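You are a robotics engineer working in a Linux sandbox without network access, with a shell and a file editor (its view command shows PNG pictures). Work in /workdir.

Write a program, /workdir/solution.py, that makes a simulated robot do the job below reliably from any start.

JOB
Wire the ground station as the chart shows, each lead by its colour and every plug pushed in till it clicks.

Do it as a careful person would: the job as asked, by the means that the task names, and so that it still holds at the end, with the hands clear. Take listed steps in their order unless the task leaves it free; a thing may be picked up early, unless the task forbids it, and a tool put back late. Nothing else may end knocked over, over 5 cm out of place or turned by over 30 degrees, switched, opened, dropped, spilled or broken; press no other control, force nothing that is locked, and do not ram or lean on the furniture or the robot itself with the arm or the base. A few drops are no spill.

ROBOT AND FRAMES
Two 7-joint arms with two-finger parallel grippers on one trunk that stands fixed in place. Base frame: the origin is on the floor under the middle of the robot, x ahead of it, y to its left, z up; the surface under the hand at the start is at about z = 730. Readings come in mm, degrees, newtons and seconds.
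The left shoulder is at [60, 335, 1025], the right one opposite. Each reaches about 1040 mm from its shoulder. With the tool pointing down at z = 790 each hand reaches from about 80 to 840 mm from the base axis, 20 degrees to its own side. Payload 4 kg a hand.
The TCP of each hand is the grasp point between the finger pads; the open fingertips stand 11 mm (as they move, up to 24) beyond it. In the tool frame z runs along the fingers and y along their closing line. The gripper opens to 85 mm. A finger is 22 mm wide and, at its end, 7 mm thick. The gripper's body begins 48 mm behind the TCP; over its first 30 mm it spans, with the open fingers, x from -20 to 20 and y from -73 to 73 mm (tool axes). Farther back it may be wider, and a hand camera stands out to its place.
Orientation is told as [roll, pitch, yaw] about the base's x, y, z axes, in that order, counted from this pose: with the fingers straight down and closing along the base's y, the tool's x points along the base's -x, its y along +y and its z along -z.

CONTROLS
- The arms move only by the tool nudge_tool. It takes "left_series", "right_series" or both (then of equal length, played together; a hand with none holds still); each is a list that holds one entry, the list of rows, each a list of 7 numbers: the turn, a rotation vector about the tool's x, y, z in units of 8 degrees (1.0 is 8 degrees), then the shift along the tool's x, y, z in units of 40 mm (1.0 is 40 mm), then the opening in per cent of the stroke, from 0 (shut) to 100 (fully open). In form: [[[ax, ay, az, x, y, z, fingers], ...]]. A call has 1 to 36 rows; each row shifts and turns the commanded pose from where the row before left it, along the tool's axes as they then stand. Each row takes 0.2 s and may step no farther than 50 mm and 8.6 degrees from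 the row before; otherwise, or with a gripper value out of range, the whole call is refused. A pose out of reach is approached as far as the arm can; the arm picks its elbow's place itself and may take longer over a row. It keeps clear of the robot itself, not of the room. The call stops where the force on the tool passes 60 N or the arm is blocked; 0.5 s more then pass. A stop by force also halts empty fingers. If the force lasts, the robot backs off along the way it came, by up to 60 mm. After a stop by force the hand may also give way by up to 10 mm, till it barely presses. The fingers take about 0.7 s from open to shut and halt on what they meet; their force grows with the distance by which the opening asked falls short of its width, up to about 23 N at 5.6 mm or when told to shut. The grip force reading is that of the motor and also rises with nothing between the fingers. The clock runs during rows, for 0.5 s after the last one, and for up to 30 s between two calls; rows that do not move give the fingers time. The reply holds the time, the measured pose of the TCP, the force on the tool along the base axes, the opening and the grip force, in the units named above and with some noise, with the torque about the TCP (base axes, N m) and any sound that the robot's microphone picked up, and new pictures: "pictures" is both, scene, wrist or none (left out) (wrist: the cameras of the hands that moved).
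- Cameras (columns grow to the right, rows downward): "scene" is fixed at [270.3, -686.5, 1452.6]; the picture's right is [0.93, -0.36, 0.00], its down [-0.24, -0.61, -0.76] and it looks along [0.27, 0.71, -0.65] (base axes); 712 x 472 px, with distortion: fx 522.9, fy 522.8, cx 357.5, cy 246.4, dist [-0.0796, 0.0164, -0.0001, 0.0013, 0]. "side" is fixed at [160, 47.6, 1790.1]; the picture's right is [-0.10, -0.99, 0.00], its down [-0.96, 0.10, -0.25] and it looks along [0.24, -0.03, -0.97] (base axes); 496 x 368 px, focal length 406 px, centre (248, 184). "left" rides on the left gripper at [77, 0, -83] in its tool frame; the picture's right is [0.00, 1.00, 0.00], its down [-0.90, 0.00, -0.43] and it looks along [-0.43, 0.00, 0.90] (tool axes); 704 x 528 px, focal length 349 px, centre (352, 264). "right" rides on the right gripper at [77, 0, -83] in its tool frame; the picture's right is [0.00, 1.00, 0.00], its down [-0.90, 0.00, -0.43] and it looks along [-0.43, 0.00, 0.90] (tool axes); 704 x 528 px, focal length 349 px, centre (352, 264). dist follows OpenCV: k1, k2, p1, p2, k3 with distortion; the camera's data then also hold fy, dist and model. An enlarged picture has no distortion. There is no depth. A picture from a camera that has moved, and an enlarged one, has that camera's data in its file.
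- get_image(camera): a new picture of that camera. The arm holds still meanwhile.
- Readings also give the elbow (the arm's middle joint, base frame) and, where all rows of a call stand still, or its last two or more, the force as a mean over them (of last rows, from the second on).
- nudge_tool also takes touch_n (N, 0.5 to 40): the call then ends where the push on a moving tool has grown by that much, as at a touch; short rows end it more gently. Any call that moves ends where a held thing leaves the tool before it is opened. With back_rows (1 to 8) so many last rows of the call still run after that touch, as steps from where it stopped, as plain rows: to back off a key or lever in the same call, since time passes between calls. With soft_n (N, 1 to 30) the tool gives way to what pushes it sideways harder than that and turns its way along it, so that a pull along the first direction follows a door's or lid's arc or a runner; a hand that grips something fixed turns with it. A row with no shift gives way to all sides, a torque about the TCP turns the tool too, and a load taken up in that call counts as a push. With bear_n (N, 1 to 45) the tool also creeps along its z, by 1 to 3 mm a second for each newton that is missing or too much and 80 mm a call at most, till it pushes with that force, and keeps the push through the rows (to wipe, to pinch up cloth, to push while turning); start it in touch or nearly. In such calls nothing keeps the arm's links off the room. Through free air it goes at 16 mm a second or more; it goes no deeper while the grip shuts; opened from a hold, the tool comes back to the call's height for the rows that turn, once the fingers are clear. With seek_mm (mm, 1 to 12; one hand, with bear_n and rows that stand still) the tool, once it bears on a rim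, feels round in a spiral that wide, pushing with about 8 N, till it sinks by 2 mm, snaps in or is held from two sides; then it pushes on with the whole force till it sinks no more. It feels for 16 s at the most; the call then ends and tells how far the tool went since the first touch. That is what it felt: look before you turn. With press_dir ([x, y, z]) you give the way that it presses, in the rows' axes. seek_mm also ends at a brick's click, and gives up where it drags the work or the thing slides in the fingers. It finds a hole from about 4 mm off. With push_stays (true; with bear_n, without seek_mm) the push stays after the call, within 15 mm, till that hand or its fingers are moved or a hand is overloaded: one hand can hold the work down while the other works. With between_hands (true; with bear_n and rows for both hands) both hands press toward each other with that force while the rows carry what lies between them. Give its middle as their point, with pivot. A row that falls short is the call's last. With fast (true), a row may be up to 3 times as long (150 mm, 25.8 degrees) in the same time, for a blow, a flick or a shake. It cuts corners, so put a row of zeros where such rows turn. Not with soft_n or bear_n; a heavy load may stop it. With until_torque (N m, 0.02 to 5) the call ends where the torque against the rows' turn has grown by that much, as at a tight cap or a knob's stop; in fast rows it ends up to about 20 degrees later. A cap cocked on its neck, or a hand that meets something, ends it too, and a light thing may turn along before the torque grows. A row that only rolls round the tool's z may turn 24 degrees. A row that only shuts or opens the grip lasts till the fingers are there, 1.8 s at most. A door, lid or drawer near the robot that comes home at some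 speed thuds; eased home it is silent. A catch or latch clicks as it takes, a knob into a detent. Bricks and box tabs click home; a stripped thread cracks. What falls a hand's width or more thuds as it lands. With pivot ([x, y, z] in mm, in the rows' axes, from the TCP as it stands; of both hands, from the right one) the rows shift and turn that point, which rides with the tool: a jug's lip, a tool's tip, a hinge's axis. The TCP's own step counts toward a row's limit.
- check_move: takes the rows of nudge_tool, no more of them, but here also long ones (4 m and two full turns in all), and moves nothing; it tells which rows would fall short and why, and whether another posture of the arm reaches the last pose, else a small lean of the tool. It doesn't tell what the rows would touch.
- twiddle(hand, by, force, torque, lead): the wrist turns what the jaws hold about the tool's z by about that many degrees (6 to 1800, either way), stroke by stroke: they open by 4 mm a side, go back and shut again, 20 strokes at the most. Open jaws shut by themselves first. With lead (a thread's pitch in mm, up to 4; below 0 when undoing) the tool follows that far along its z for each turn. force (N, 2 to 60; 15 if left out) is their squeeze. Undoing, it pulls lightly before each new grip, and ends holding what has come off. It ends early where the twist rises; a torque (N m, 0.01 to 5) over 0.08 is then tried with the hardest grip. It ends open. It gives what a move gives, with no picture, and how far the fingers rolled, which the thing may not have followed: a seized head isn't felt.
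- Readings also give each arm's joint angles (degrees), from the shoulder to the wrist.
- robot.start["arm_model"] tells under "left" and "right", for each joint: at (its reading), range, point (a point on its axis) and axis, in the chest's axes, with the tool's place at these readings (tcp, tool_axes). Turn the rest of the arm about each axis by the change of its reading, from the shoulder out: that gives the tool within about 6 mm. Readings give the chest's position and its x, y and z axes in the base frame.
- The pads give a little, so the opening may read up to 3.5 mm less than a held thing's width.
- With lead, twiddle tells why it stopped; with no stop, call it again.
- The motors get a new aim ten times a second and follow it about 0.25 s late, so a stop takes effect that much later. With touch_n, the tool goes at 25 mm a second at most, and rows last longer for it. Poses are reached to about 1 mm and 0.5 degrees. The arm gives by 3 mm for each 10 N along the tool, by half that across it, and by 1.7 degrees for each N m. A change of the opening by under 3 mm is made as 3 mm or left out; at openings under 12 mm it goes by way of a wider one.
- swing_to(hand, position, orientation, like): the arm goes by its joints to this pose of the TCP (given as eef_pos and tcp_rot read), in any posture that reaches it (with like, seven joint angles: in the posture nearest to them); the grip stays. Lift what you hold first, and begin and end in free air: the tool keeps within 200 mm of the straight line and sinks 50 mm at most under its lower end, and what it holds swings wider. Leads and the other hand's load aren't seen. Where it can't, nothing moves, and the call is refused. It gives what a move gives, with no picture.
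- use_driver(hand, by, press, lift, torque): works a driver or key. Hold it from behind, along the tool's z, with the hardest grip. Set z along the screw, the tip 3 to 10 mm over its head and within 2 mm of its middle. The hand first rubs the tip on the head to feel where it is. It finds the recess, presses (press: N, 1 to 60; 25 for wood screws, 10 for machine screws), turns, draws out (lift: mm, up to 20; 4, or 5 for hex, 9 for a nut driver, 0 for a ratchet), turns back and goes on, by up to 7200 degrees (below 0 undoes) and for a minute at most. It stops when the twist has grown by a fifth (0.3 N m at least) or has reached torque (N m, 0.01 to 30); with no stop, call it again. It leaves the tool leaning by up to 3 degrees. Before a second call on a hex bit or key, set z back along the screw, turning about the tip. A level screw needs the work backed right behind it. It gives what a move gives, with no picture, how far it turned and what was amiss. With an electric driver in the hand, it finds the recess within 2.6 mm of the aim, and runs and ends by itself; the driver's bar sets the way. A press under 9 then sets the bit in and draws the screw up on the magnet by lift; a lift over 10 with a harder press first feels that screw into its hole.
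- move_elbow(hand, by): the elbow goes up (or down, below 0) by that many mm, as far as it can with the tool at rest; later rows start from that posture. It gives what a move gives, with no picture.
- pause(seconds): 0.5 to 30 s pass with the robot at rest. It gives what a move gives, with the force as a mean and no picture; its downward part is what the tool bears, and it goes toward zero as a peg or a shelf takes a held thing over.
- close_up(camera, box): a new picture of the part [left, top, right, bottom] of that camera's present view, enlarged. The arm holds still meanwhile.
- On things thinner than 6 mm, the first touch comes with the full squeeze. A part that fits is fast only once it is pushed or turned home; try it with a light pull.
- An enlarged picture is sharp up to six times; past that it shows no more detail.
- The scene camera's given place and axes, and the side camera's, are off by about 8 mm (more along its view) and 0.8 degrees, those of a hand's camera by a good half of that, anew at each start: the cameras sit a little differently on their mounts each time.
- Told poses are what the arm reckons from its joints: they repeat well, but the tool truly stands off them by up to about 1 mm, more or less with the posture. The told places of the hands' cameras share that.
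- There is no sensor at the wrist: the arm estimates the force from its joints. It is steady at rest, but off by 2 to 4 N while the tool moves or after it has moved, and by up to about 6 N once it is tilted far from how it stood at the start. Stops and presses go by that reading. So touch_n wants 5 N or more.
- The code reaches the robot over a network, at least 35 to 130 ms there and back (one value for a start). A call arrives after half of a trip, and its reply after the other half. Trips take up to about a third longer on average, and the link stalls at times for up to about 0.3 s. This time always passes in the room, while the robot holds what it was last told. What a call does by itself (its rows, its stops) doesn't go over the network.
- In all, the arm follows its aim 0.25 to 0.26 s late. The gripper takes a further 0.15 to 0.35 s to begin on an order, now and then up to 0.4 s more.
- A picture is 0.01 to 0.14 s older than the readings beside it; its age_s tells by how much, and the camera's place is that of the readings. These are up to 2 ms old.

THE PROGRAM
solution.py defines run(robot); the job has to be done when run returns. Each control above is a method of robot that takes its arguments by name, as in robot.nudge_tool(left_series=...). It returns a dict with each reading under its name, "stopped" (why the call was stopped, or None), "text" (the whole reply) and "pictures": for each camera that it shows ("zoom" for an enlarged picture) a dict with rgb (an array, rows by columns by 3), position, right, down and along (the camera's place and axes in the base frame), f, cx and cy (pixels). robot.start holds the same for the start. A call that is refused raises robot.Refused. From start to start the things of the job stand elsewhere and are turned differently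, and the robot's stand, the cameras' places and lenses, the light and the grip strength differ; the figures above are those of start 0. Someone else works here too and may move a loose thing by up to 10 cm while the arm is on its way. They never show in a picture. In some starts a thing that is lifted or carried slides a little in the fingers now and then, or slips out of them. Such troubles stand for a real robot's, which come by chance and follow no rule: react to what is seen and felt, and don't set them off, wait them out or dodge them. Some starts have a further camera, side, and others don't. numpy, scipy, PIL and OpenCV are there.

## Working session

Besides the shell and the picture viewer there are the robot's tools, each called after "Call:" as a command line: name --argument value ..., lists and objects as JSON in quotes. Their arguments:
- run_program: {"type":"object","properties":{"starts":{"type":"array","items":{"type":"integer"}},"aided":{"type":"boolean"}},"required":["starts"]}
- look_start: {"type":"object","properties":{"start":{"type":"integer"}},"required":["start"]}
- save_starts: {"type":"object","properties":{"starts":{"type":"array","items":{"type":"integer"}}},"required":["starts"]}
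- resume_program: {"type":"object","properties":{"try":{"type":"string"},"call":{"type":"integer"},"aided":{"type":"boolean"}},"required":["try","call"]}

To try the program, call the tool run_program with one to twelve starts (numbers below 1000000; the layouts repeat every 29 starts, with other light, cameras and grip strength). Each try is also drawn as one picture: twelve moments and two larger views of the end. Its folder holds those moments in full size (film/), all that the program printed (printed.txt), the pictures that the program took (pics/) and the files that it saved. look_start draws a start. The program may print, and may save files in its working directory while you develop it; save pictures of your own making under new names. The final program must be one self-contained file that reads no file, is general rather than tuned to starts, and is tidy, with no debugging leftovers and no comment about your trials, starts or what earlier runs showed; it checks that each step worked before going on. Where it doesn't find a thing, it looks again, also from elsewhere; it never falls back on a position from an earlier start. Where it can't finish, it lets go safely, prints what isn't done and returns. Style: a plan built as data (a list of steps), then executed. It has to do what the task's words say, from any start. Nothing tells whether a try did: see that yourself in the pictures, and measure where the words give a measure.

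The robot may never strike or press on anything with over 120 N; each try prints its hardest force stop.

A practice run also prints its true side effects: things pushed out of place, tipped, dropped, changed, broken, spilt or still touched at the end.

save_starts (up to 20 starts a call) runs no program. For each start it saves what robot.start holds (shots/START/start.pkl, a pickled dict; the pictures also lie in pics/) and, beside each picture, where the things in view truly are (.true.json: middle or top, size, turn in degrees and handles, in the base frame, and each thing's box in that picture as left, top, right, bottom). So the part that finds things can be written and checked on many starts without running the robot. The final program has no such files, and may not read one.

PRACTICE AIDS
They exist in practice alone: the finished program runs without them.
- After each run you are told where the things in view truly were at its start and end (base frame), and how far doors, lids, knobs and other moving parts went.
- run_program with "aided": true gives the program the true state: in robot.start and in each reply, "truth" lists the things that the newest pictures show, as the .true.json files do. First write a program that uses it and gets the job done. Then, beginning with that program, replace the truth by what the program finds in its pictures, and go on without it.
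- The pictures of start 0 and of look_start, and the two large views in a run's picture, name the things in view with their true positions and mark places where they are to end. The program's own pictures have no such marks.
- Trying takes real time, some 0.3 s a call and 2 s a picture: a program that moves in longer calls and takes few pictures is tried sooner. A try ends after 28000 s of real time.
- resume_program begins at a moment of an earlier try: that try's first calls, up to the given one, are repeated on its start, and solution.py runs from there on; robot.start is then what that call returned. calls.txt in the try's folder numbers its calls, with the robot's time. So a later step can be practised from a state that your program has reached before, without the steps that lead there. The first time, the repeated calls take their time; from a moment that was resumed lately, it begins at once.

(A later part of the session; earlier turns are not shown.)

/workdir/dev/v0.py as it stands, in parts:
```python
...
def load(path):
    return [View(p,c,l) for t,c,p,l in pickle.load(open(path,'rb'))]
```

```bash
cd /workdir; df -h . | tail -1; mkdir -p src; cat > src/a_head.py <<'EOF'
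"""Wire the ground station as its chart shows.

The hand cameras find the row of sockets and are calibrated on it. The plan, a list of steps, then takes
each plug from the table, measures it in the fingers against its socket and pushes it in till it clicks.

Poses are 4 x 4 matrices, lengths mm, angles degrees. Work is planned in the station frame: its origin is
on the table below the leftmost socket, x points into the units' fronts, y to the left and z up. A plug's
frame lies in the middle of its body, with x toward the pin.
"""
import itertools
from collections import namedtuple

import cv2
import numpy as np
from numpy.linalg import inv, norm
from scipy import ndimage
from scipy.optimize import least_squares
from scipy.spatial.transform import Rotation

# ---------------------------------------------------------------- the job and its parts

CHART = {
    "yellow": ("recorder AV IN", "receiver AV OUT"),
    "red": ("receiver 12 V", "battery OUT A"),
    "blue": ("battery OUT B", "monitor 12 V"),
    "white": ("recorder SCREEN", "monitor VIDEO"),
}

Socket = namedtuple("Socket", "y shape")
SOCKETS = {
    "recorder SCREEN": Socket(0, "slot"),
    "recorder AV IN": Socket(-60, "round"),
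    "receiver AV OUT": Socket(-170, "round"),
    "receiver 12 V": Socket(-230, "round"),
    "battery OUT A": Socket(-345, "round"),
    "battery OUT B": Socket(-405, "round"),
    "monitor 12 V": Socket(-540, "round"),
    "monitor VIDEO": Socket(-610, "slot"),
}
SOCKET_Z = 40.0
TABLE_Z = 730.0

# The grey rim round a socket and the hole in it, each as half width, half height and corner radius.
RIMS = {"round": ((7.75, 7.75, 7.75), (2.8, 2.8, 2.8)), "slot": ((12.0, 7.1, 2.0), (8.0, 3.0, 0.5))}

# The units as boxes: lowest and highest corner.
UNITS = [
    ((0, -88, 0), (76, 28, 70)),          # recorder
    ((0, -258, 0), (76, -142, 70)),       # receiver
    ((50, -255, 70), (76, -145, 125)),    # its aerials
    ((0, -438, 0), (96, -312, 80)),       # battery
    ((0, -659, 0), (50, -491, 186)),      # monitor
    ((-20, -659, 72), (0, -491, 186)),    # its hood
]

Lead = namedtuple("Lead", "width height pin cord")
LEADS = {
    "yellow": Lead(13, 13, 14, 240),
    "red": Lead(13, 13, 10, 240),
    "blue": Lead(13, 13, 10, 260),
    "white": Lead(21, 12, 9, 800),
}
BODY = 14.0      # from a plug's middle to either end of its body
TAIL = 24.0      # from its middle to the end of the strain relief


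class Trouble(Exception):
    """A step did not work out."""


# ---------------------------------------------------------------- geometry

def pose(position=(0, 0, 0), roll=0.0, pitch=0.0, yaw=0.0):
    matrix = np.eye(4)
    matrix[:3, :3] = Rotation.from_euler("xyz", [roll, pitch, yaw], degrees=True).as_matrix()
    matrix[:3, 3] = position
    return matrix


def twist(values):
    """The small displacement given as a shift and three angles."""
    return pose(values[:3], *values[3:])


def shifted(matrix, shift):
    return pose(shift) @ matrix


def apply(matrix, points):
    return np.asarray(points, float) @ matrix[:3, :3].T + matrix[:3, 3]


def heading(matrix):
    return float(np.degrees(np.arctan2(matrix[1, 0], matrix[0, 0])))


def wrapped(angle):
    return (angle + 180.0) % 360.0 - 180.0


def turn_between(first, second):
    """The rotation vector from one pose to another, in the first one's axes."""
    return Rotation.from_matrix(first[:3, :3].T @ second[:3, :3]).as_rotvec(degrees=True)


def between(first, second, count):
    """So many even steps from one pose to another, the first pose left out."""
    turn = turn_between(first, second)
    steps = []
    for part in np.arange(1, count + 1) / count:
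        step = np.eye(4)
        step[:3, :3] = first[:3, :3] @ Rotation.from_rotvec(turn * part, degrees=True).as_matrix()
        step[:3, 3] = first[:3, 3] + part * (second[:3, 3] - first[:3, 3])
        steps.append(step)
    return steps


def sampled(way, step, turn):
    """The poses along a way, at most so many mm and degrees apart, its first pose left out."""
    poses = []
    for first, second in zip(way, way[1:]):
        count = max(norm(second[:3, 3] - first[:3, 3]) / step, norm(turn_between(first, second)) / turn, 1)
        poses += between(first, second, int(np.ceil(count)))
    return poses


def lattice(xs, ys, zs):
    return np.stack(np.meshgrid(xs, ys, zs, indexing="ij"), -1).astype(float)


def box_distance(points, low, high):
    """Signed distance of points from a box."""
    beyond = np.maximum(np.subtract(low, points), np.subtract(points, high))
    return norm(np.maximum(beyond, 0), axis=-1) + np.minimum(beyond.max(-1), 0)


def socket_point(name):
    return np.array([0.0, SOCKETS[name].y, SOCKET_Z])


def plug_before(point, gap):
    """A plug in line with the socket at this point, its body so far from the unit's front."""
    return pose(np.subtract(point, (BODY + gap, 0, 0)))


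EOF
cat > src/b_vision.py <<'EOF'
# ---------------------------------------------------------------- pictures

class View:
    """A picture with its camera's pose (x right, y down, z along the view)."""

    def __init__(self, picture, side, frame, mount):
        self.rgb = np.asarray(picture["rgb"])
        self.side = side
        self.focal = float(picture["f"])
        self.centre = np.array([picture["cx"], picture["cy"]]) - 0.5
        axes = np.array([picture["right"], picture["down"], picture["along"]]).T
        self.told = pose(picture["position"])
        self.told[:3, :3] = Rotation.from_matrix(axes).as_matrix()
        self.place(frame, mount)

    def place(self, frame, mount):
        self.pose = inv(frame) @ self.told @ mount
        self.eye = self.pose[:3, 3]

    def project(self, points):
        seen = (np.asarray(points, float) - self.eye) @ self.pose[:3, :3]
        return seen[..., :2] / np.maximum(seen[..., 2:], 1e-3) * self.focal + self.centre

    def scale(self, point):
        """Pixels per mm at a point."""
        return self.focal / max((point - self.eye) @ self.pose[:3, 2], 1.0)

    def hit(self, pixel, axis, level):
        """Where a pixel's ray meets the plane on which one coordinate has this level."""
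        ray = self.pose[:3, :3] @ np.append((pixel - self.centre) / self.focal, 1.0)
        return self.eye + ray * (level - self.eye[axis]) / ray[axis]

    def shows(self, pixels, margin=0):
        size = np.array(self.rgb.shape[1::-1])
        return np.all((pixels >= margin) & (pixels < size - 1 - margin), axis=-1)

    def sample(self, image, points):
        return lookup(image, self.project(points))

    def greyness(self):
        return self.rgb.min(2).astype(np.float32)


def lookup(image, pixels):
    pixels = np.clip(pixels, -1e4, 1e4).astype(np.float32)
    return cv2.remap(image, pixels[..., 0], pixels[..., 1], cv2.INTER_LINEAR)


def table_colour(view):
    """The colour of the bare table in a picture, or None if it shows too little of it."""
    pixels = view.rgb[::3, ::3].reshape(-1, 3) + 6.0
    red, blue = np.log(pixels[:, 0] / pixels[:, 1]), np.log(pixels[:, 2] / pixels[:, 1])
    beige = (red > -0.05) & (red < 0.35) & (blue > -0.6) & (red - blue > 0.08) & (pixels[:, 1] > 45)
    return np.median(pixels[beige], 0) if beige.mean() > 0.05 else None


def colour_maps(view, table):
    """How much each pixel looks like each lead and like the table, from 0 to 1."""
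    relative = np.log((cv2.GaussianBlur(view.rgb.astype(np.float32), (0, 0), 0.7) + 6) / np.float32(table))
    red, light, blue = relative[..., 0] - relative[..., 1], relative[..., 1], relative[..., 2] - relative[..., 1]
    cool = blue - red

    def ramp(values, none, full):
        return np.clip((values - none) / (full - none), 0, 1).astype(np.float32)

    return {
        "yellow": ramp(blue, -0.15, -0.7) * ramp(red, 0.5, 0.3) * ramp(red, -0.35, -0.2),
        "red": ramp(red, 0.2, 0.9) * ramp(blue + 0.1 * red, -0.3, -0.1),
        "blue": ramp(cool, 0.55, 1.15),
        "white": ramp(cool, 0.04, 0.18) * ramp(light + blue, -0.15, 0.25) * ramp(cool, 0.8, 0.55),
        "table": ramp(np.hypot(red, blue), 0.2, 0.1) * ramp(light + blue, 0.45, 0.3) * ramp(light, -1.2, -0.9),
    }


def find_edges(image, pixels, normals, reach, blur):
    """How far along each normal the image falls most steeply, and by how much it falls there."""
    steps = np.arange(-reach - 2 * blur, reach + 2 * blur + 0.25, 0.5)
    profiles = lookup(image, pixels[:, None] + steps[None, :, None] * normals[:, None])
    fall = -ndimage.gaussian_filter1d(profiles, 2 * blur, axis=1, order=1, mode="nearest") * 5 * blur
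    best = np.argmax(fall * np.exp(-0.5 * (steps / reach) ** 2), axis=1).clip(1, len(steps) - 2)
    before, peak, after = (fall[np.arange(len(best)), best + k] for k in (-1, 0, 1))
    offset = (0.5 * (before - after) / np.minimum(before - 2 * peak + after, -1e-6)).clip(-1, 1)
    return steps[best] + 0.5 * offset, peak


# ---------------------------------------------------------------- sockets

def rounded_distance(ys, zs, shape):
    """Signed distance from a rectangle with round corners."""
    width, height, radius = shape
    dy, dz = abs(ys) - width + radius, abs(zs) - height + radius
    return np.hypot(np.maximum(dy, 0), np.maximum(dz, 0)) + np.minimum(np.maximum(dy, dz), 0) - radius


def rim_template(shape, pitch):
    rim, hole = RIMS[shape]
    ys, zs = (np.arange(-int((half + 3) / pitch), int((half + 3) / pitch) + 1) * pitch for half in rim[:2])
    ys, zs = np.meshgrid(ys, zs, indexing="ij")
    inside = np.minimum(-rounded_distance(ys, zs, rim), rounded_distance(ys, zs, hole))
    return np.clip(0.5 + inside / 2, 0, 1).astype(np.float32)


def rim_likeness(view, grey, shape, x, ys, zs):
    """How well a socket's rim fits at each place of an upright plane."""
    template = rim_template(shape, ys[1] - ys[0])
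    patch = view.sample(grey, lattice([x], ys, zs)[0])
    likeness = cv2.matchTemplate(patch, template, cv2.TM_CCOEFF_NORMED)
    return np.pad(likeness, [(size // 2, size // 2) for size in template.shape])


def socket_candidates(view):
    """Everything in a picture that looks like a socket, as (shape, point at the sockets' height)."""
    grey = view.greyness()
    xs = view.eye[0] + np.arange(60, 520, 6.0)
    ys = view.eye[1] + np.arange(-420, 420, 0.8)
    zs = SOCKET_Z + np.arange(-16, 16, 0.8)
    found = []
    for shape in RIMS:
        likeness = np.array([rim_likeness(view, grey, shape, x, ys, zs) for x in xs])
        best = likeness.max(2)
        for i, j in zip(*np.nonzero((best == ndimage.maximum_filter(best, (13, 25))) & (best > 0.78))):
            pixel = view.project([xs[i], ys[j], zs[likeness[i, j].argmax()]])
            found.append((shape, view.hit(pixel, 2, SOCKET_Z)))
    return found


def match_row(candidates):
    """The pose of the row of sockets that explains most candidates, and how many sockets it explains."""
    best, best_score, best_count = None, 0.0, 0
    points = np.array([point for _, point in candidates]).reshape(-1, 3)
    model = np.array([socket_point(name) for name in SOCKETS])
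    unlike = np.array([[shape != socket.shape for shape, _ in candidates] for socket in SOCKETS.values()])
    for i, j in itertools.permutations(range(len(points)), 2):
        span = points[i] - points[j]
        yaw = np.degrees(np.arctan2(-span[0], span[1]))
        for a, b in itertools.combinations(range(len(model)), 2):
            if abs(yaw) > 30 or unlike[a, i] or unlike[b, j] or abs(norm(span) - model[a, 1] + model[b, 1]) > 20:
                continue
            row = pose((points[i] + points[j]) / 2, yaw=yaw) @ pose(-(model[a] + model[b]) / 2)
            misses = (norm(apply(row, model)[:, None] - points, axis=2) + 1e3 * unlike).min(1)
            score = np.maximum(1 - (misses / 25) ** 2, 0).sum()
            if score > best_score:
                best, best_score, best_count = row, score, int((misses < 20).sum())
    return best, best_count


def trace_rim(view, shape, point, reach=1.5):
    """The middle of the socket's rim near a point of the units' front, or None if too little of it shows."""
    width, height, radius = RIMS[shape][0]
    angles = np.radians(np.arange(0, 360, 7.5))
    rays = np.stack([0 * angles, np.cos(angles), np.sin(angles)], 1)
    radii = np.arange(5, 15, 0.02)
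    distance = rounded_distance(rays[:, 1:2] * radii, rays[:, 2:3] * radii, (width, height, radius))
    rim = rays * radii[abs(distance).argmin(1)][:, None]
    along = np.roll(rim, -1, 0) - np.roll(rim, 1, 0)
    outward = np.cross(along, [1, 0, 0]) / norm(along, axis=1, keepdims=True)
    grey = view.greyness()
    point = np.array(point, float)
    for reach in (reach, 1.0, 0.8):
        pixels = view.project(point + rim)
        normals = view.project(point + rim + outward) - pixels
        stretch = norm(normals, axis=1)
        offsets, falls = find_edges(grey, pixels, normals / stretch[:, None], max(reach * stretch.mean(), 1.5),
                                    max(0.15 * stretch.mean(), 0.7))
        offsets = offsets / stretch
        good = view.shows(pixels, 3) & (falls > max(0.4 * np.percentile(falls, 80), 8))
        if good.mean() < 0.4:
            return None
        fit = least_squares(lambda v: np.append(outward[good, 1:] @ v[:2] + v[2] - offsets[good], v[2]),
                            np.zeros(3), loss="cauchy", f_scale=0.2)
        point[1:] += fit.x[:2]
    return point if (abs(fit.fun[:-1]) < 0.5).sum() > 0.4 * len(rim) else None


def sight_socket(view, name, reach):
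    """Where a socket shows within reach of its expected place, as a point of the units' front, or None."""
    shape, point = SOCKETS[name].shape, socket_point(name)
    if not view.shows(view.project(point), 10):
        return None
    ys = point[1] + np.arange(-reach - 16, reach + 16, 0.5)
    zs = point[2] + np.arange(-reach - 12, reach + 12, 0.5)
    likeness = rim_likeness(view, view.greyness(), shape, 0, ys, zs)
    j, k = np.unravel_index(likeness.argmax(), likeness.shape)
    return trace_rim(view, shape, (0, ys[j], zs[k])) if likeness[j, k] > 0.75 else None


def calibrate(views, frame, mounts, reach):
    """Fit the station's frame and both cameras' mounts to the sockets in the views.

    Returns the frame, the mounts and the number of sightings per camera that agree with them.
    """
    sightings = []
    for view in views:
        view.place(frame, mounts[view.side])
        seen = {name: sight_socket(view, name, reach) for name in SOCKETS}
        seen = {name: point for name, point in seen.items() if point is not None}
        if seen:
            sightings.append((view, np.array([socket_point(name) for name in seen]), view.project(list(seen.values()))))

    def unpack(values):
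        return frame @ pose(values[:3], yaw=values[3]), {"left": twist(values[4:10]), "right": twist(values[10:])}

    def misses(values):
        new_frame, new_mounts = unpack(values)
        result = []
        for view, points, pixels in sightings:
            view.place(new_frame, new_mounts[view.side])
            result.append((view.project(points) - pixels) * norm(points - view.eye, axis=1)[:, None] / view.focal)
        return result

    def residuals(values):
        height = (unpack(values)[0][2, 3] - TABLE_Z) / 0.25
        return np.concatenate([miss.ravel() / 0.5 for miss in misses(values)]
                              + [values[4:] / np.tile([4, 4, 6, 0.4, 0.4, 0.4], 2), 0.01 * values[:4], [height]])

    fit = least_squares(residuals, np.zeros(16), loss="soft_l1")
    counts = dict.fromkeys(mounts, 0)
    for (view, _, _), miss in zip(sightings, misses(fit.x)):
        counts[view.side] += int((norm(miss, axis=1) < 1.5).sum())
    note("calib", np.round(fit.x[4:], 2), counts, len(fit.fun) // 2 - 8, np.concatenate(misses(fit.x)).std())
    return *unpack(fit.x), counts


# ---------------------------------------------------------------- plugs

def plug_solids(lead):
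    """Points that span a plug's body, its strain relief and the start of its cord."""
    radius = 1.8
    ball = lattice(*[np.linspace(0, 1, 4)] * 3).reshape(-1, 3)
    ball = ball[ball.max(1) == 1]
    corner = np.array([BODY, lead.width / 2, lead.height / 2]) - radius + radius * ball / norm(ball, axis=1)[:, None]
    body = np.concatenate([corner * signs for signs in itertools.product((-1, 1), repeat=3)])
    angles = np.radians(np.arange(0, 360, 15))

    def circle(x, size):
        return np.stack([x + 0 * angles, size * np.cos(angles), size * np.sin(angles)], 1)

    return (body, np.concatenate([circle(-BODY, 4.2), circle(-TAIL, 2.7)]),
            np.concatenate([circle(2 - TAIL, 2.8), circle(-TAIL - 20, 5)]))


def hull_of(pixels):
    return cv2.convexHull(np.clip(pixels, -1e4, 1e4).astype(np.float32))


def silhouette(view, solids, plug):
    """Points of the plug, in its own frame, that lie on its outline in a view, and the outward normals."""
    scale = view.scale(plug[:3, 3])
    shown = [view.project(apply(plug, solid)) for solid in solids]
    hulls = [hull_of(pixels) for pixels in shown]
    points, normals = [], []
    for index in (0, 1):
        order = cv2.convexHull(shown[index].astype(np.float32), returnPoints=False)[:, 0]
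        order = np.append(order, order[0])
        corners = shown[index][order]
        sides = np.diff(corners, axis=0)
        run = np.append(0, np.cumsum(norm(sides, axis=1)))
        for length in np.arange(0, run[-1], 0.8 * scale):
            k = np.searchsorted(run, length, side="right") - 1
            part = (length - run[k]) / (run[k + 1] - run[k])
            pixel = corners[k] + part * sides[k]
            if all(cv2.pointPolygonTest(hull, tuple(pixel), True) < -0.7 * scale
                   for other, hull in enumerate(hulls) if other != index):
                points.append((1 - part) * solids[index][order[k]] + part * solids[index][order[k + 1]])
                normals.append(np.array([sides[k, 1], -sides[k, 0]]) / norm(sides[k]))
    return np.array(points).reshape(-1, 3), np.array(normals).reshape(-1, 2)


def fit_plug(sights, lead, guess, spread, reaches):
    """Fit a plug to its outline in one or more (view, colour map) pairs.

    The spread tells how far the guess may be off along and about the plug's axes. Returns the pose and the
    share of the outline that was found in the worst view.
    """
    solids = plug_solids(lead)
    values = np.zeros(6)
    for reach in reaches:
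        plug, edges = guess @ twist(values), []
        for view, image in sights:
            points, normals = silhouette(view, solids, plug)
            if len(points) < 10:
                return guess, 0.0
            scale = view.scale(plug[:3, 3])
            pixels = view.project(apply(plug, points))
            offsets, falls = find_edges(image, pixels, normals, max(reach * scale, 1.5), max(0.2 * scale, 0.8))
            good = view.shows(pixels, 2) & (falls > 0.25)
            edges.append((view, scale, points, normals, pixels + offsets[:, None] * normals, good))

        def misses(values):
            plug = guess @ twist(values)
            return [(((view.project(apply(plug, points)) - found) * normals).sum(1) / scale)[good]
                    for view, scale, points, normals, found, good in edges]

        def residuals(values):
            width = 0.25 * reach
            softened = [np.sign(miss) * np.sqrt(np.log1p((miss / width) ** 2)) * width / 0.5 for miss in misses(values)]
            return np.concatenate(softened + [values / spread])

        values = least_squares(residuals, values, method="lm").x
    shares = [(abs(miss) < 0.6).sum() / len(edge[2]) for miss, edge in zip(misses(values), edges)]
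    note_fit(sights, lead, guess, guess @ twist(values), edges, shares)
    return guess @ twist(values), min(shares)


def plug_pattern(lead, yaw, pitch):
    """Weights whose sum over a colour map seen from above is near 1 on a plug with this heading."""
    steps = np.arange(-40, 40.1, pitch)
    local = apply(pose(yaw=-yaw), lattice(steps, steps, [0])[:, :, 0])
    x, y, half = local[..., 0], abs(local[..., 1]), lead.width / 2
    parts = [
        (0.4, (abs(x) < BODY - 2) & (y < half - 1)),
        (0.35, (abs(x) < BODY - 2) & (y < half - 1) & (y > half - 3.5)),
        (0.25, (x < -BODY - 2) & (x > -34) & (y < 1.8)),
        (-0.5, (abs(x) < BODY) & (y > half + 4) & (y < half + 8)),
        (-0.35, (x > BODY + 4) & (x < BODY + 16) & (y < half)),
        (-0.3, (x < -BODY - 5) & (x > -30) & (y > 5.5) & (y < half + 4)),
    ]
    return sum(weight * part / part.sum() for weight, part in parts).astype(np.float32)


class Ground:
    """A patch of the table seen from above, as colour maps."""

    def __init__(self, sights, low, high, pitch, level=6.0):
        """Each place is taken from the (view, colour maps, mask of usable pixels) that sees it most steeply."""
        self.low, self.pitch = np.array(low, float), pitch
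        self.points = lattice(np.arange(low[0], high[0], pitch), np.arange(low[1], high[1], pitch), [level])[:, :, 0]
        self.maps = {name: np.zeros(self.points.shape[:2], np.float32) for name in sights[0][1]}
        nearest = np.full(self.points.shape[:2], np.inf)
        for view, maps, usable in sights:
            pixels = view.project(self.points)
            distance = norm(self.points[..., :2] - view.eye[:2], axis=-1)
            better = (lookup(usable, pixels) > 0.99) & (distance < nearest)
            nearest[better] = distance[better]
            for name, image in maps.items():
                self.maps[name][better] = lookup(image, pixels)[better]

    def read(self, image, points):
        return lookup(image, ((np.asarray(points)[..., :2] - self.low) / self.pitch)[None, :, ::-1])[0]

    def distance_from(self, mask):
        return cv2.distanceTransform((~mask).astype(np.uint8), cv2.DIST_L2, 5) * self.pitch

    def plugs(self, colour, count):
        """The likeliest plugs of a colour, as (score, pose), the best first."""
        lead = LEADS[colour]
        yaws = np.arange(-180, 180, 7.5)
        scores = np.array([cv2.filter2D(self.maps[colour], -1, plug_pattern(lead, yaw, self.pitch),
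                                        borderType=cv2.BORDER_CONSTANT) for yaw in yaws])
        best, found = scores.max(0), []
        for _ in range(count):
            at = np.unravel_index(best.argmax(), best.shape)
            plug = pose((*self.points[at][:2], lead.height / 2), yaw=yaws[scores[:, at[0], at[1]].argmax()])
            found.append((float(best[at]), plug))
            local = apply(inv(plug), self.points)
            best[(abs(local[..., 0] + 3) < 28) & (abs(local[..., 1]) < lead.width - 2)] = 0
        return found


EOF
cat > dev/t8.py <<'EOF'
import sys,pickle,json,time
def note(*a): print('  ',*a)
def note_fit(*a): pass
exec(open('src/a_head.py').read()+open('src/b_vision.py').read())
np.set_printoptions(precision=1,suppress=True,linewidth=170)
for s in (0,14,20,22,26,27):
    t=time.time()
    frame=pose((0,0,TABLE_Z)); mounts={'left':np.eye(4),'right':np.eye(4)}
    V=[View(p,c,frame,np.eye(4)) for _,c,p,l in pickle.load(open(f'runs/004_start{s}/saved.pkl','rb'))]
    c=socket_candidates(V[2])+socket_candidates(V[3])
    row,n=match_row(c); frame=frame@row
    print(s,len(c),n,frame[:3,3],heading(frame),time.time()-t)
    frame,mounts,cnt=calibrate(V[2:],frame,mounts,15)
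    frame,mounts,cnt=calibrate(V[2:],frame,mounts,3)
    print('  ',frame[:3,3],round(heading(frame),2),time.time()-t)
    sights=[]
    for v in V[:2]:
        v.place(frame,mounts[v.side]); u=np.zeros(v.rgb.shape[:2],np.float32); u[:310]=1
        sights.append((v,colour_maps(v,table_colour(v)),u))
    G=Ground(sights,(-320,-850),(-3,250),1.25)
    T=[t for t in json.load(open(f'shots/{s}/pics/000_side.true.json'))['things'] if 'plug' in t['name']]
    for col in LEADS:
        out=[]
        for sc,p in G.plugs(col,3):
            v,m,_=min(sights,key=lambda q:norm(q[0].eye-p[:3,3]))
            q,sh=fit_plug([(v,m[col])],LEADS[col],p,np.array([5,5,1,2,2,10.]),(2.5,1.5,1))
            w=frame@q@pose(((LEADS[col].pin-10)/2,0,0))
            t=min(T,key=lambda t:norm(t['centre']-w[:3,3]))
            out.append(f"{sc:.2f}/{sh:.2f} {w[:3,3]-t['centre']} {wrapped(heading(w)-t['yaw']-90):.0f}")
        print('  ',col,' | '.join(out))
EOF
time python3 dev/t8.py
```

```text
/dev/vda        252G  1.8G   80G   3% /
0 11 8 [519.4 248.9 730. ] 0.4222083730738562 0.7587659358978271
   calib [ 4.2  1.2  1.4 -0.4 -0.4  0.3  0.   0.9 -1.3 -0.3 -0.1  0.5] {'left': 25, 'right': 26} 51 0.3049137643437792
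   calib [ 4.3  1.2  1.4 -0.5 -0.5  0.3 -0.3  0.7 -1.3 -0.3 -0.1  0.5] {'left': 25, 'right': 26} 51 0.30038623135509873
   [524.5 249.9 730.8] -0.08 3.391415596008301
   yellow 0.98/0.54 [-0.  -3.1  1.4] 1 | 0.97/0.51 [-0.2  0.5  1.3] -0 | 0.62/0.22 [-108.8   41.3    1.2] 71
   red 0.99/0.36 [-1.3 -0.4  1.4] 0 | 0.99/0.56 [-0.4 -1.2  1.6] 2 | 0.57/0.13 [-96.5  31.4   1.5] 105
   blue 1.00/0.51 [-1.1  0.7  1.6] -1 | 0.99/0.62 [-1.  -1.4  1.5] -2 | 0.54/0.14 [-54.6 -25.4   1.3] -167
   white 1.00/0.68 [-1.1 -0.5  1.5] 0 | 0.99/0.75 [ 0.4 -1.   0.7] 0 | 0.55/0.11 [-238.6   67.     0.8] 175
14 11 8 [519.9 247.6 730. ] 0.41987621436492945 0.5350551605224609
   calib [ 1.   2.6 -2.1 -0.3 -0.1 -0.2  1.3 -1.9  7.3 -0.3  0.4 -0.1] {'left': 24, 'right': 25} 51 0.36304239735115384
   calib [ 1.1  2.6 -2.  -0.3 -0.1 -0.1  1.5 -1.8  7.2 -0.3  0.4 -0.1] {'left': 24, 'right': 26} 51 0.3623445671620663
   [524.3 250.1 730.1] 0.02 3.1148569583892822
   yellow 0.98/0.55 [-1.1 -2.2  0.7] 1 | 0.98/0.68 [0.1 0.4 0.8] -1 | 0.57/0.27 [ -4.1 -89.   -3.5] 173
   red 1.00/0.68 [-0.3 -0.4  0.6] 1 | 0.97/0.68 [-0.4  0.6  0.5] 0 | 0.57/0.03 [-48.1  -3.    0.6] 176
   blue 1.00/0.79 [-0.3 -1.7  0.2] 0 | 0.98/0.79 [-0.5  0.3  1.1] -1 | 0.52/0.23 [-55.9   9.7   0.6] 171
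   white 1.00/0.71 [-1.3 -3.  -4.2] 1 | 0.99/0.83 [-0.5  1.2 -3.8] -1 | 0.60/0.24 [-108.2   63.    -4. ] 118
20 14 8 [666.4 194.8 730. ] 0.4592324653001241 0.5609300136566162
   calib [ -2.6  -1.4 -17.8  -0.2   0.3   0.3  -0.4   1.2   4.5  -0.3   0.5   0.1] {'left': 17, 'right': 25} 42 0.16692855350358268
   calib [ -3.1  -2.4 -17.8  -0.3   0.3   0.2  -0.4   1.2   4.4  -0.3   0.5   0.1] {'left': 22, 'right': 25} 47 0.17400682418121555
   [674.1 199.  730.1] 0.23 3.20105242729187
   yellow 0.52/0.17 [-58.    5.9  -0.6] 131 | 0.45/0.17 [-45.6   9.2  -0.4] 92 | 0.43/0.16 [-1.2 38.5  0.7] -52
   red 0.94/0.63 [-3.8 -0.1  0.6] 2 | 0.52/0.17 [-57.7  23.8   0.6] -163 | 0.49/0.32 [-55.   22.9  -0.3] -3
   blue 0.40/0.25 [-96.3  47.7   0.6] -56 | 0.37/0.15 [-127.4  -16.6    0.6] 85 | 0.24/0.09 [-106.3   30.     0.7] -83
   white 0.67/0.34 [-190.4  -57.5    0. ] 88 | 0.61/0.29 [-144.6   71.    -0.9] 100 | 0.60/0.49 [-97.4 -50.3   0.4] 118
22 10 8 [475.5 295.9 730. ] -0.4947041872015455 0.522042989730835
   calib [ 3.9  2.4 -7.8 -0.1 -0.3  0.5  8.2  3.3 -0.9  0.1 -0.2 -0.5] {'left': 21, 'right': 24} 45 0.3324698253395527
   calib [ 4.3  2.4 -7.9 -0.  -0.4  0.5  7.8  3.2 -0.9  0.1 -0.2 -0.6] {'left': 22, 'right': 23} 45 0.34549945334333104
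   [474.3 301.2 730.4] 0.01 3.1428370475769043
   yellow 0.98/0.54 [-0.4 -0.   1.1] 2 | 0.95/0.68 [-1.   3.2  1.2] -1 | 0.60/0.15 [-123.9    3.9    0.9] -97
   red 0.99/0.50 [0.4 1.1 1.4] -4 | 0.96/0.72 [-0.8 -0.7  0.6] -1 | 0.52/0.34 [-35.3 -19.4   1. ] -173
   blue 0.99/0.83 [-1.1  0.5  0.6] -1 | 0.96/0.81 [-1.7  2.6  1. ] 3 | 0.51/0.33 [-55.   -2.6   1. ] 178
   white 0.99/0.64 [-1.1  0.8  1.4] 1 | 0.92/0.68 [-1.4  0.8  0.8] 1 | 0.60/0.09 [-155.5  -60.5    0.4] 67
26 10 8 [476.3 348.4 730. ] -0.25324296773006594 0.5336699485778809
   calib [ 5.  -2.3 -0.6 -0.4 -0.2 -0.1 -3.8 -2.6  3.8 -0.6  0.1  0.6] {'left': 26, 'right': 18} 44 0.1613158991201854
   calib [ 4.9 -2.1 -0.6 -0.4 -0.2 -0.  -3.8 -2.5  3.8 -0.6  0.1  0.6] {'left': 26, 'right': 20} 46 0.19259129998900537
   [474.6 349.8 730.1] -0.02 2.916355848312378
   yellow 0.98/0.60 [1.7 1.1 0.6] -0 | 0.86/0.38 [1.7 0.3 0.6] 8 | 0.59/0.25 [-95.6  11.3   0.5] -44
   red 0.99/0.68 [0.1 0.2 0.9] -1 | 0.99/0.80 [-1.4 -1.4  0.5] -1 | 0.52/0.18 [ 9.4 53.   0.6] -137
   blue 1.00/0.79 [-2.6 -0.1  1. ] -0 | 0.98/0.84 [-2.   0.8  0.3] 1 | 0.52/0.34 [-57.    2.4   0.7] -179
   white 0.97/0.51 [-3.3  3.1 -0.1] 179 | 0.97/0.70 [-0.4 -0.6  0.9] 2 | 0.44/0.08 [ 28.8 -43.9  -0. ] -24
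27 10 8 [490.8 356.5 730. ] -0.38827334433369515 0.5100228786468506
   calib [ -2.1  -7.  -11.5  -0.1  -0.4  -0.2  -4.9  -4.7  -4.2   0.   -0.4   0.5] {'left': 25, 'right': 16} 41 0.3401236772164116
   calib [ -1.8  -6.7 -11.6  -0.1  -0.5  -0.1  -5.   -3.2  -4.2   0.3  -0.4   0.4] {'left': 26, 'right': 20} 46 0.3513567702338664
   [477.3 352.  730.1] 0.01 2.8505477905273438
   yellow 0.96/0.39 [1.7 1.  0.6] 9 | 0.95/0.70 [0.8 3.4 1. ] 0 | 0.58/0.23 [-62.1 -25.4   0.6] -166
   red 0.99/0.71 [2.1 3.3 0.9] -1 | 0.98/0.79 [2.6 0.8 0.3] -1 | 0.50/0.15 [-36.5  17.6   0.6] 166
   blue 0.98/0.61 [ 0.2  2.3 -0.8] 1 | 0.95/0.88 [ 0.   3.5 -0.8] 2 | 0.70/0.30 [-109.6   37.4   -0.4] -68
   white 0.99/0.78 [1.3 0.9 0.1] 1 | 0.97/0.74 [1.5 1.9 0.5] -1 | 0.52/0.11 [-99.7  74.8  -0.9] 78
real	0m29.402s
user	0m28.825s
sys	0m0.680s
```

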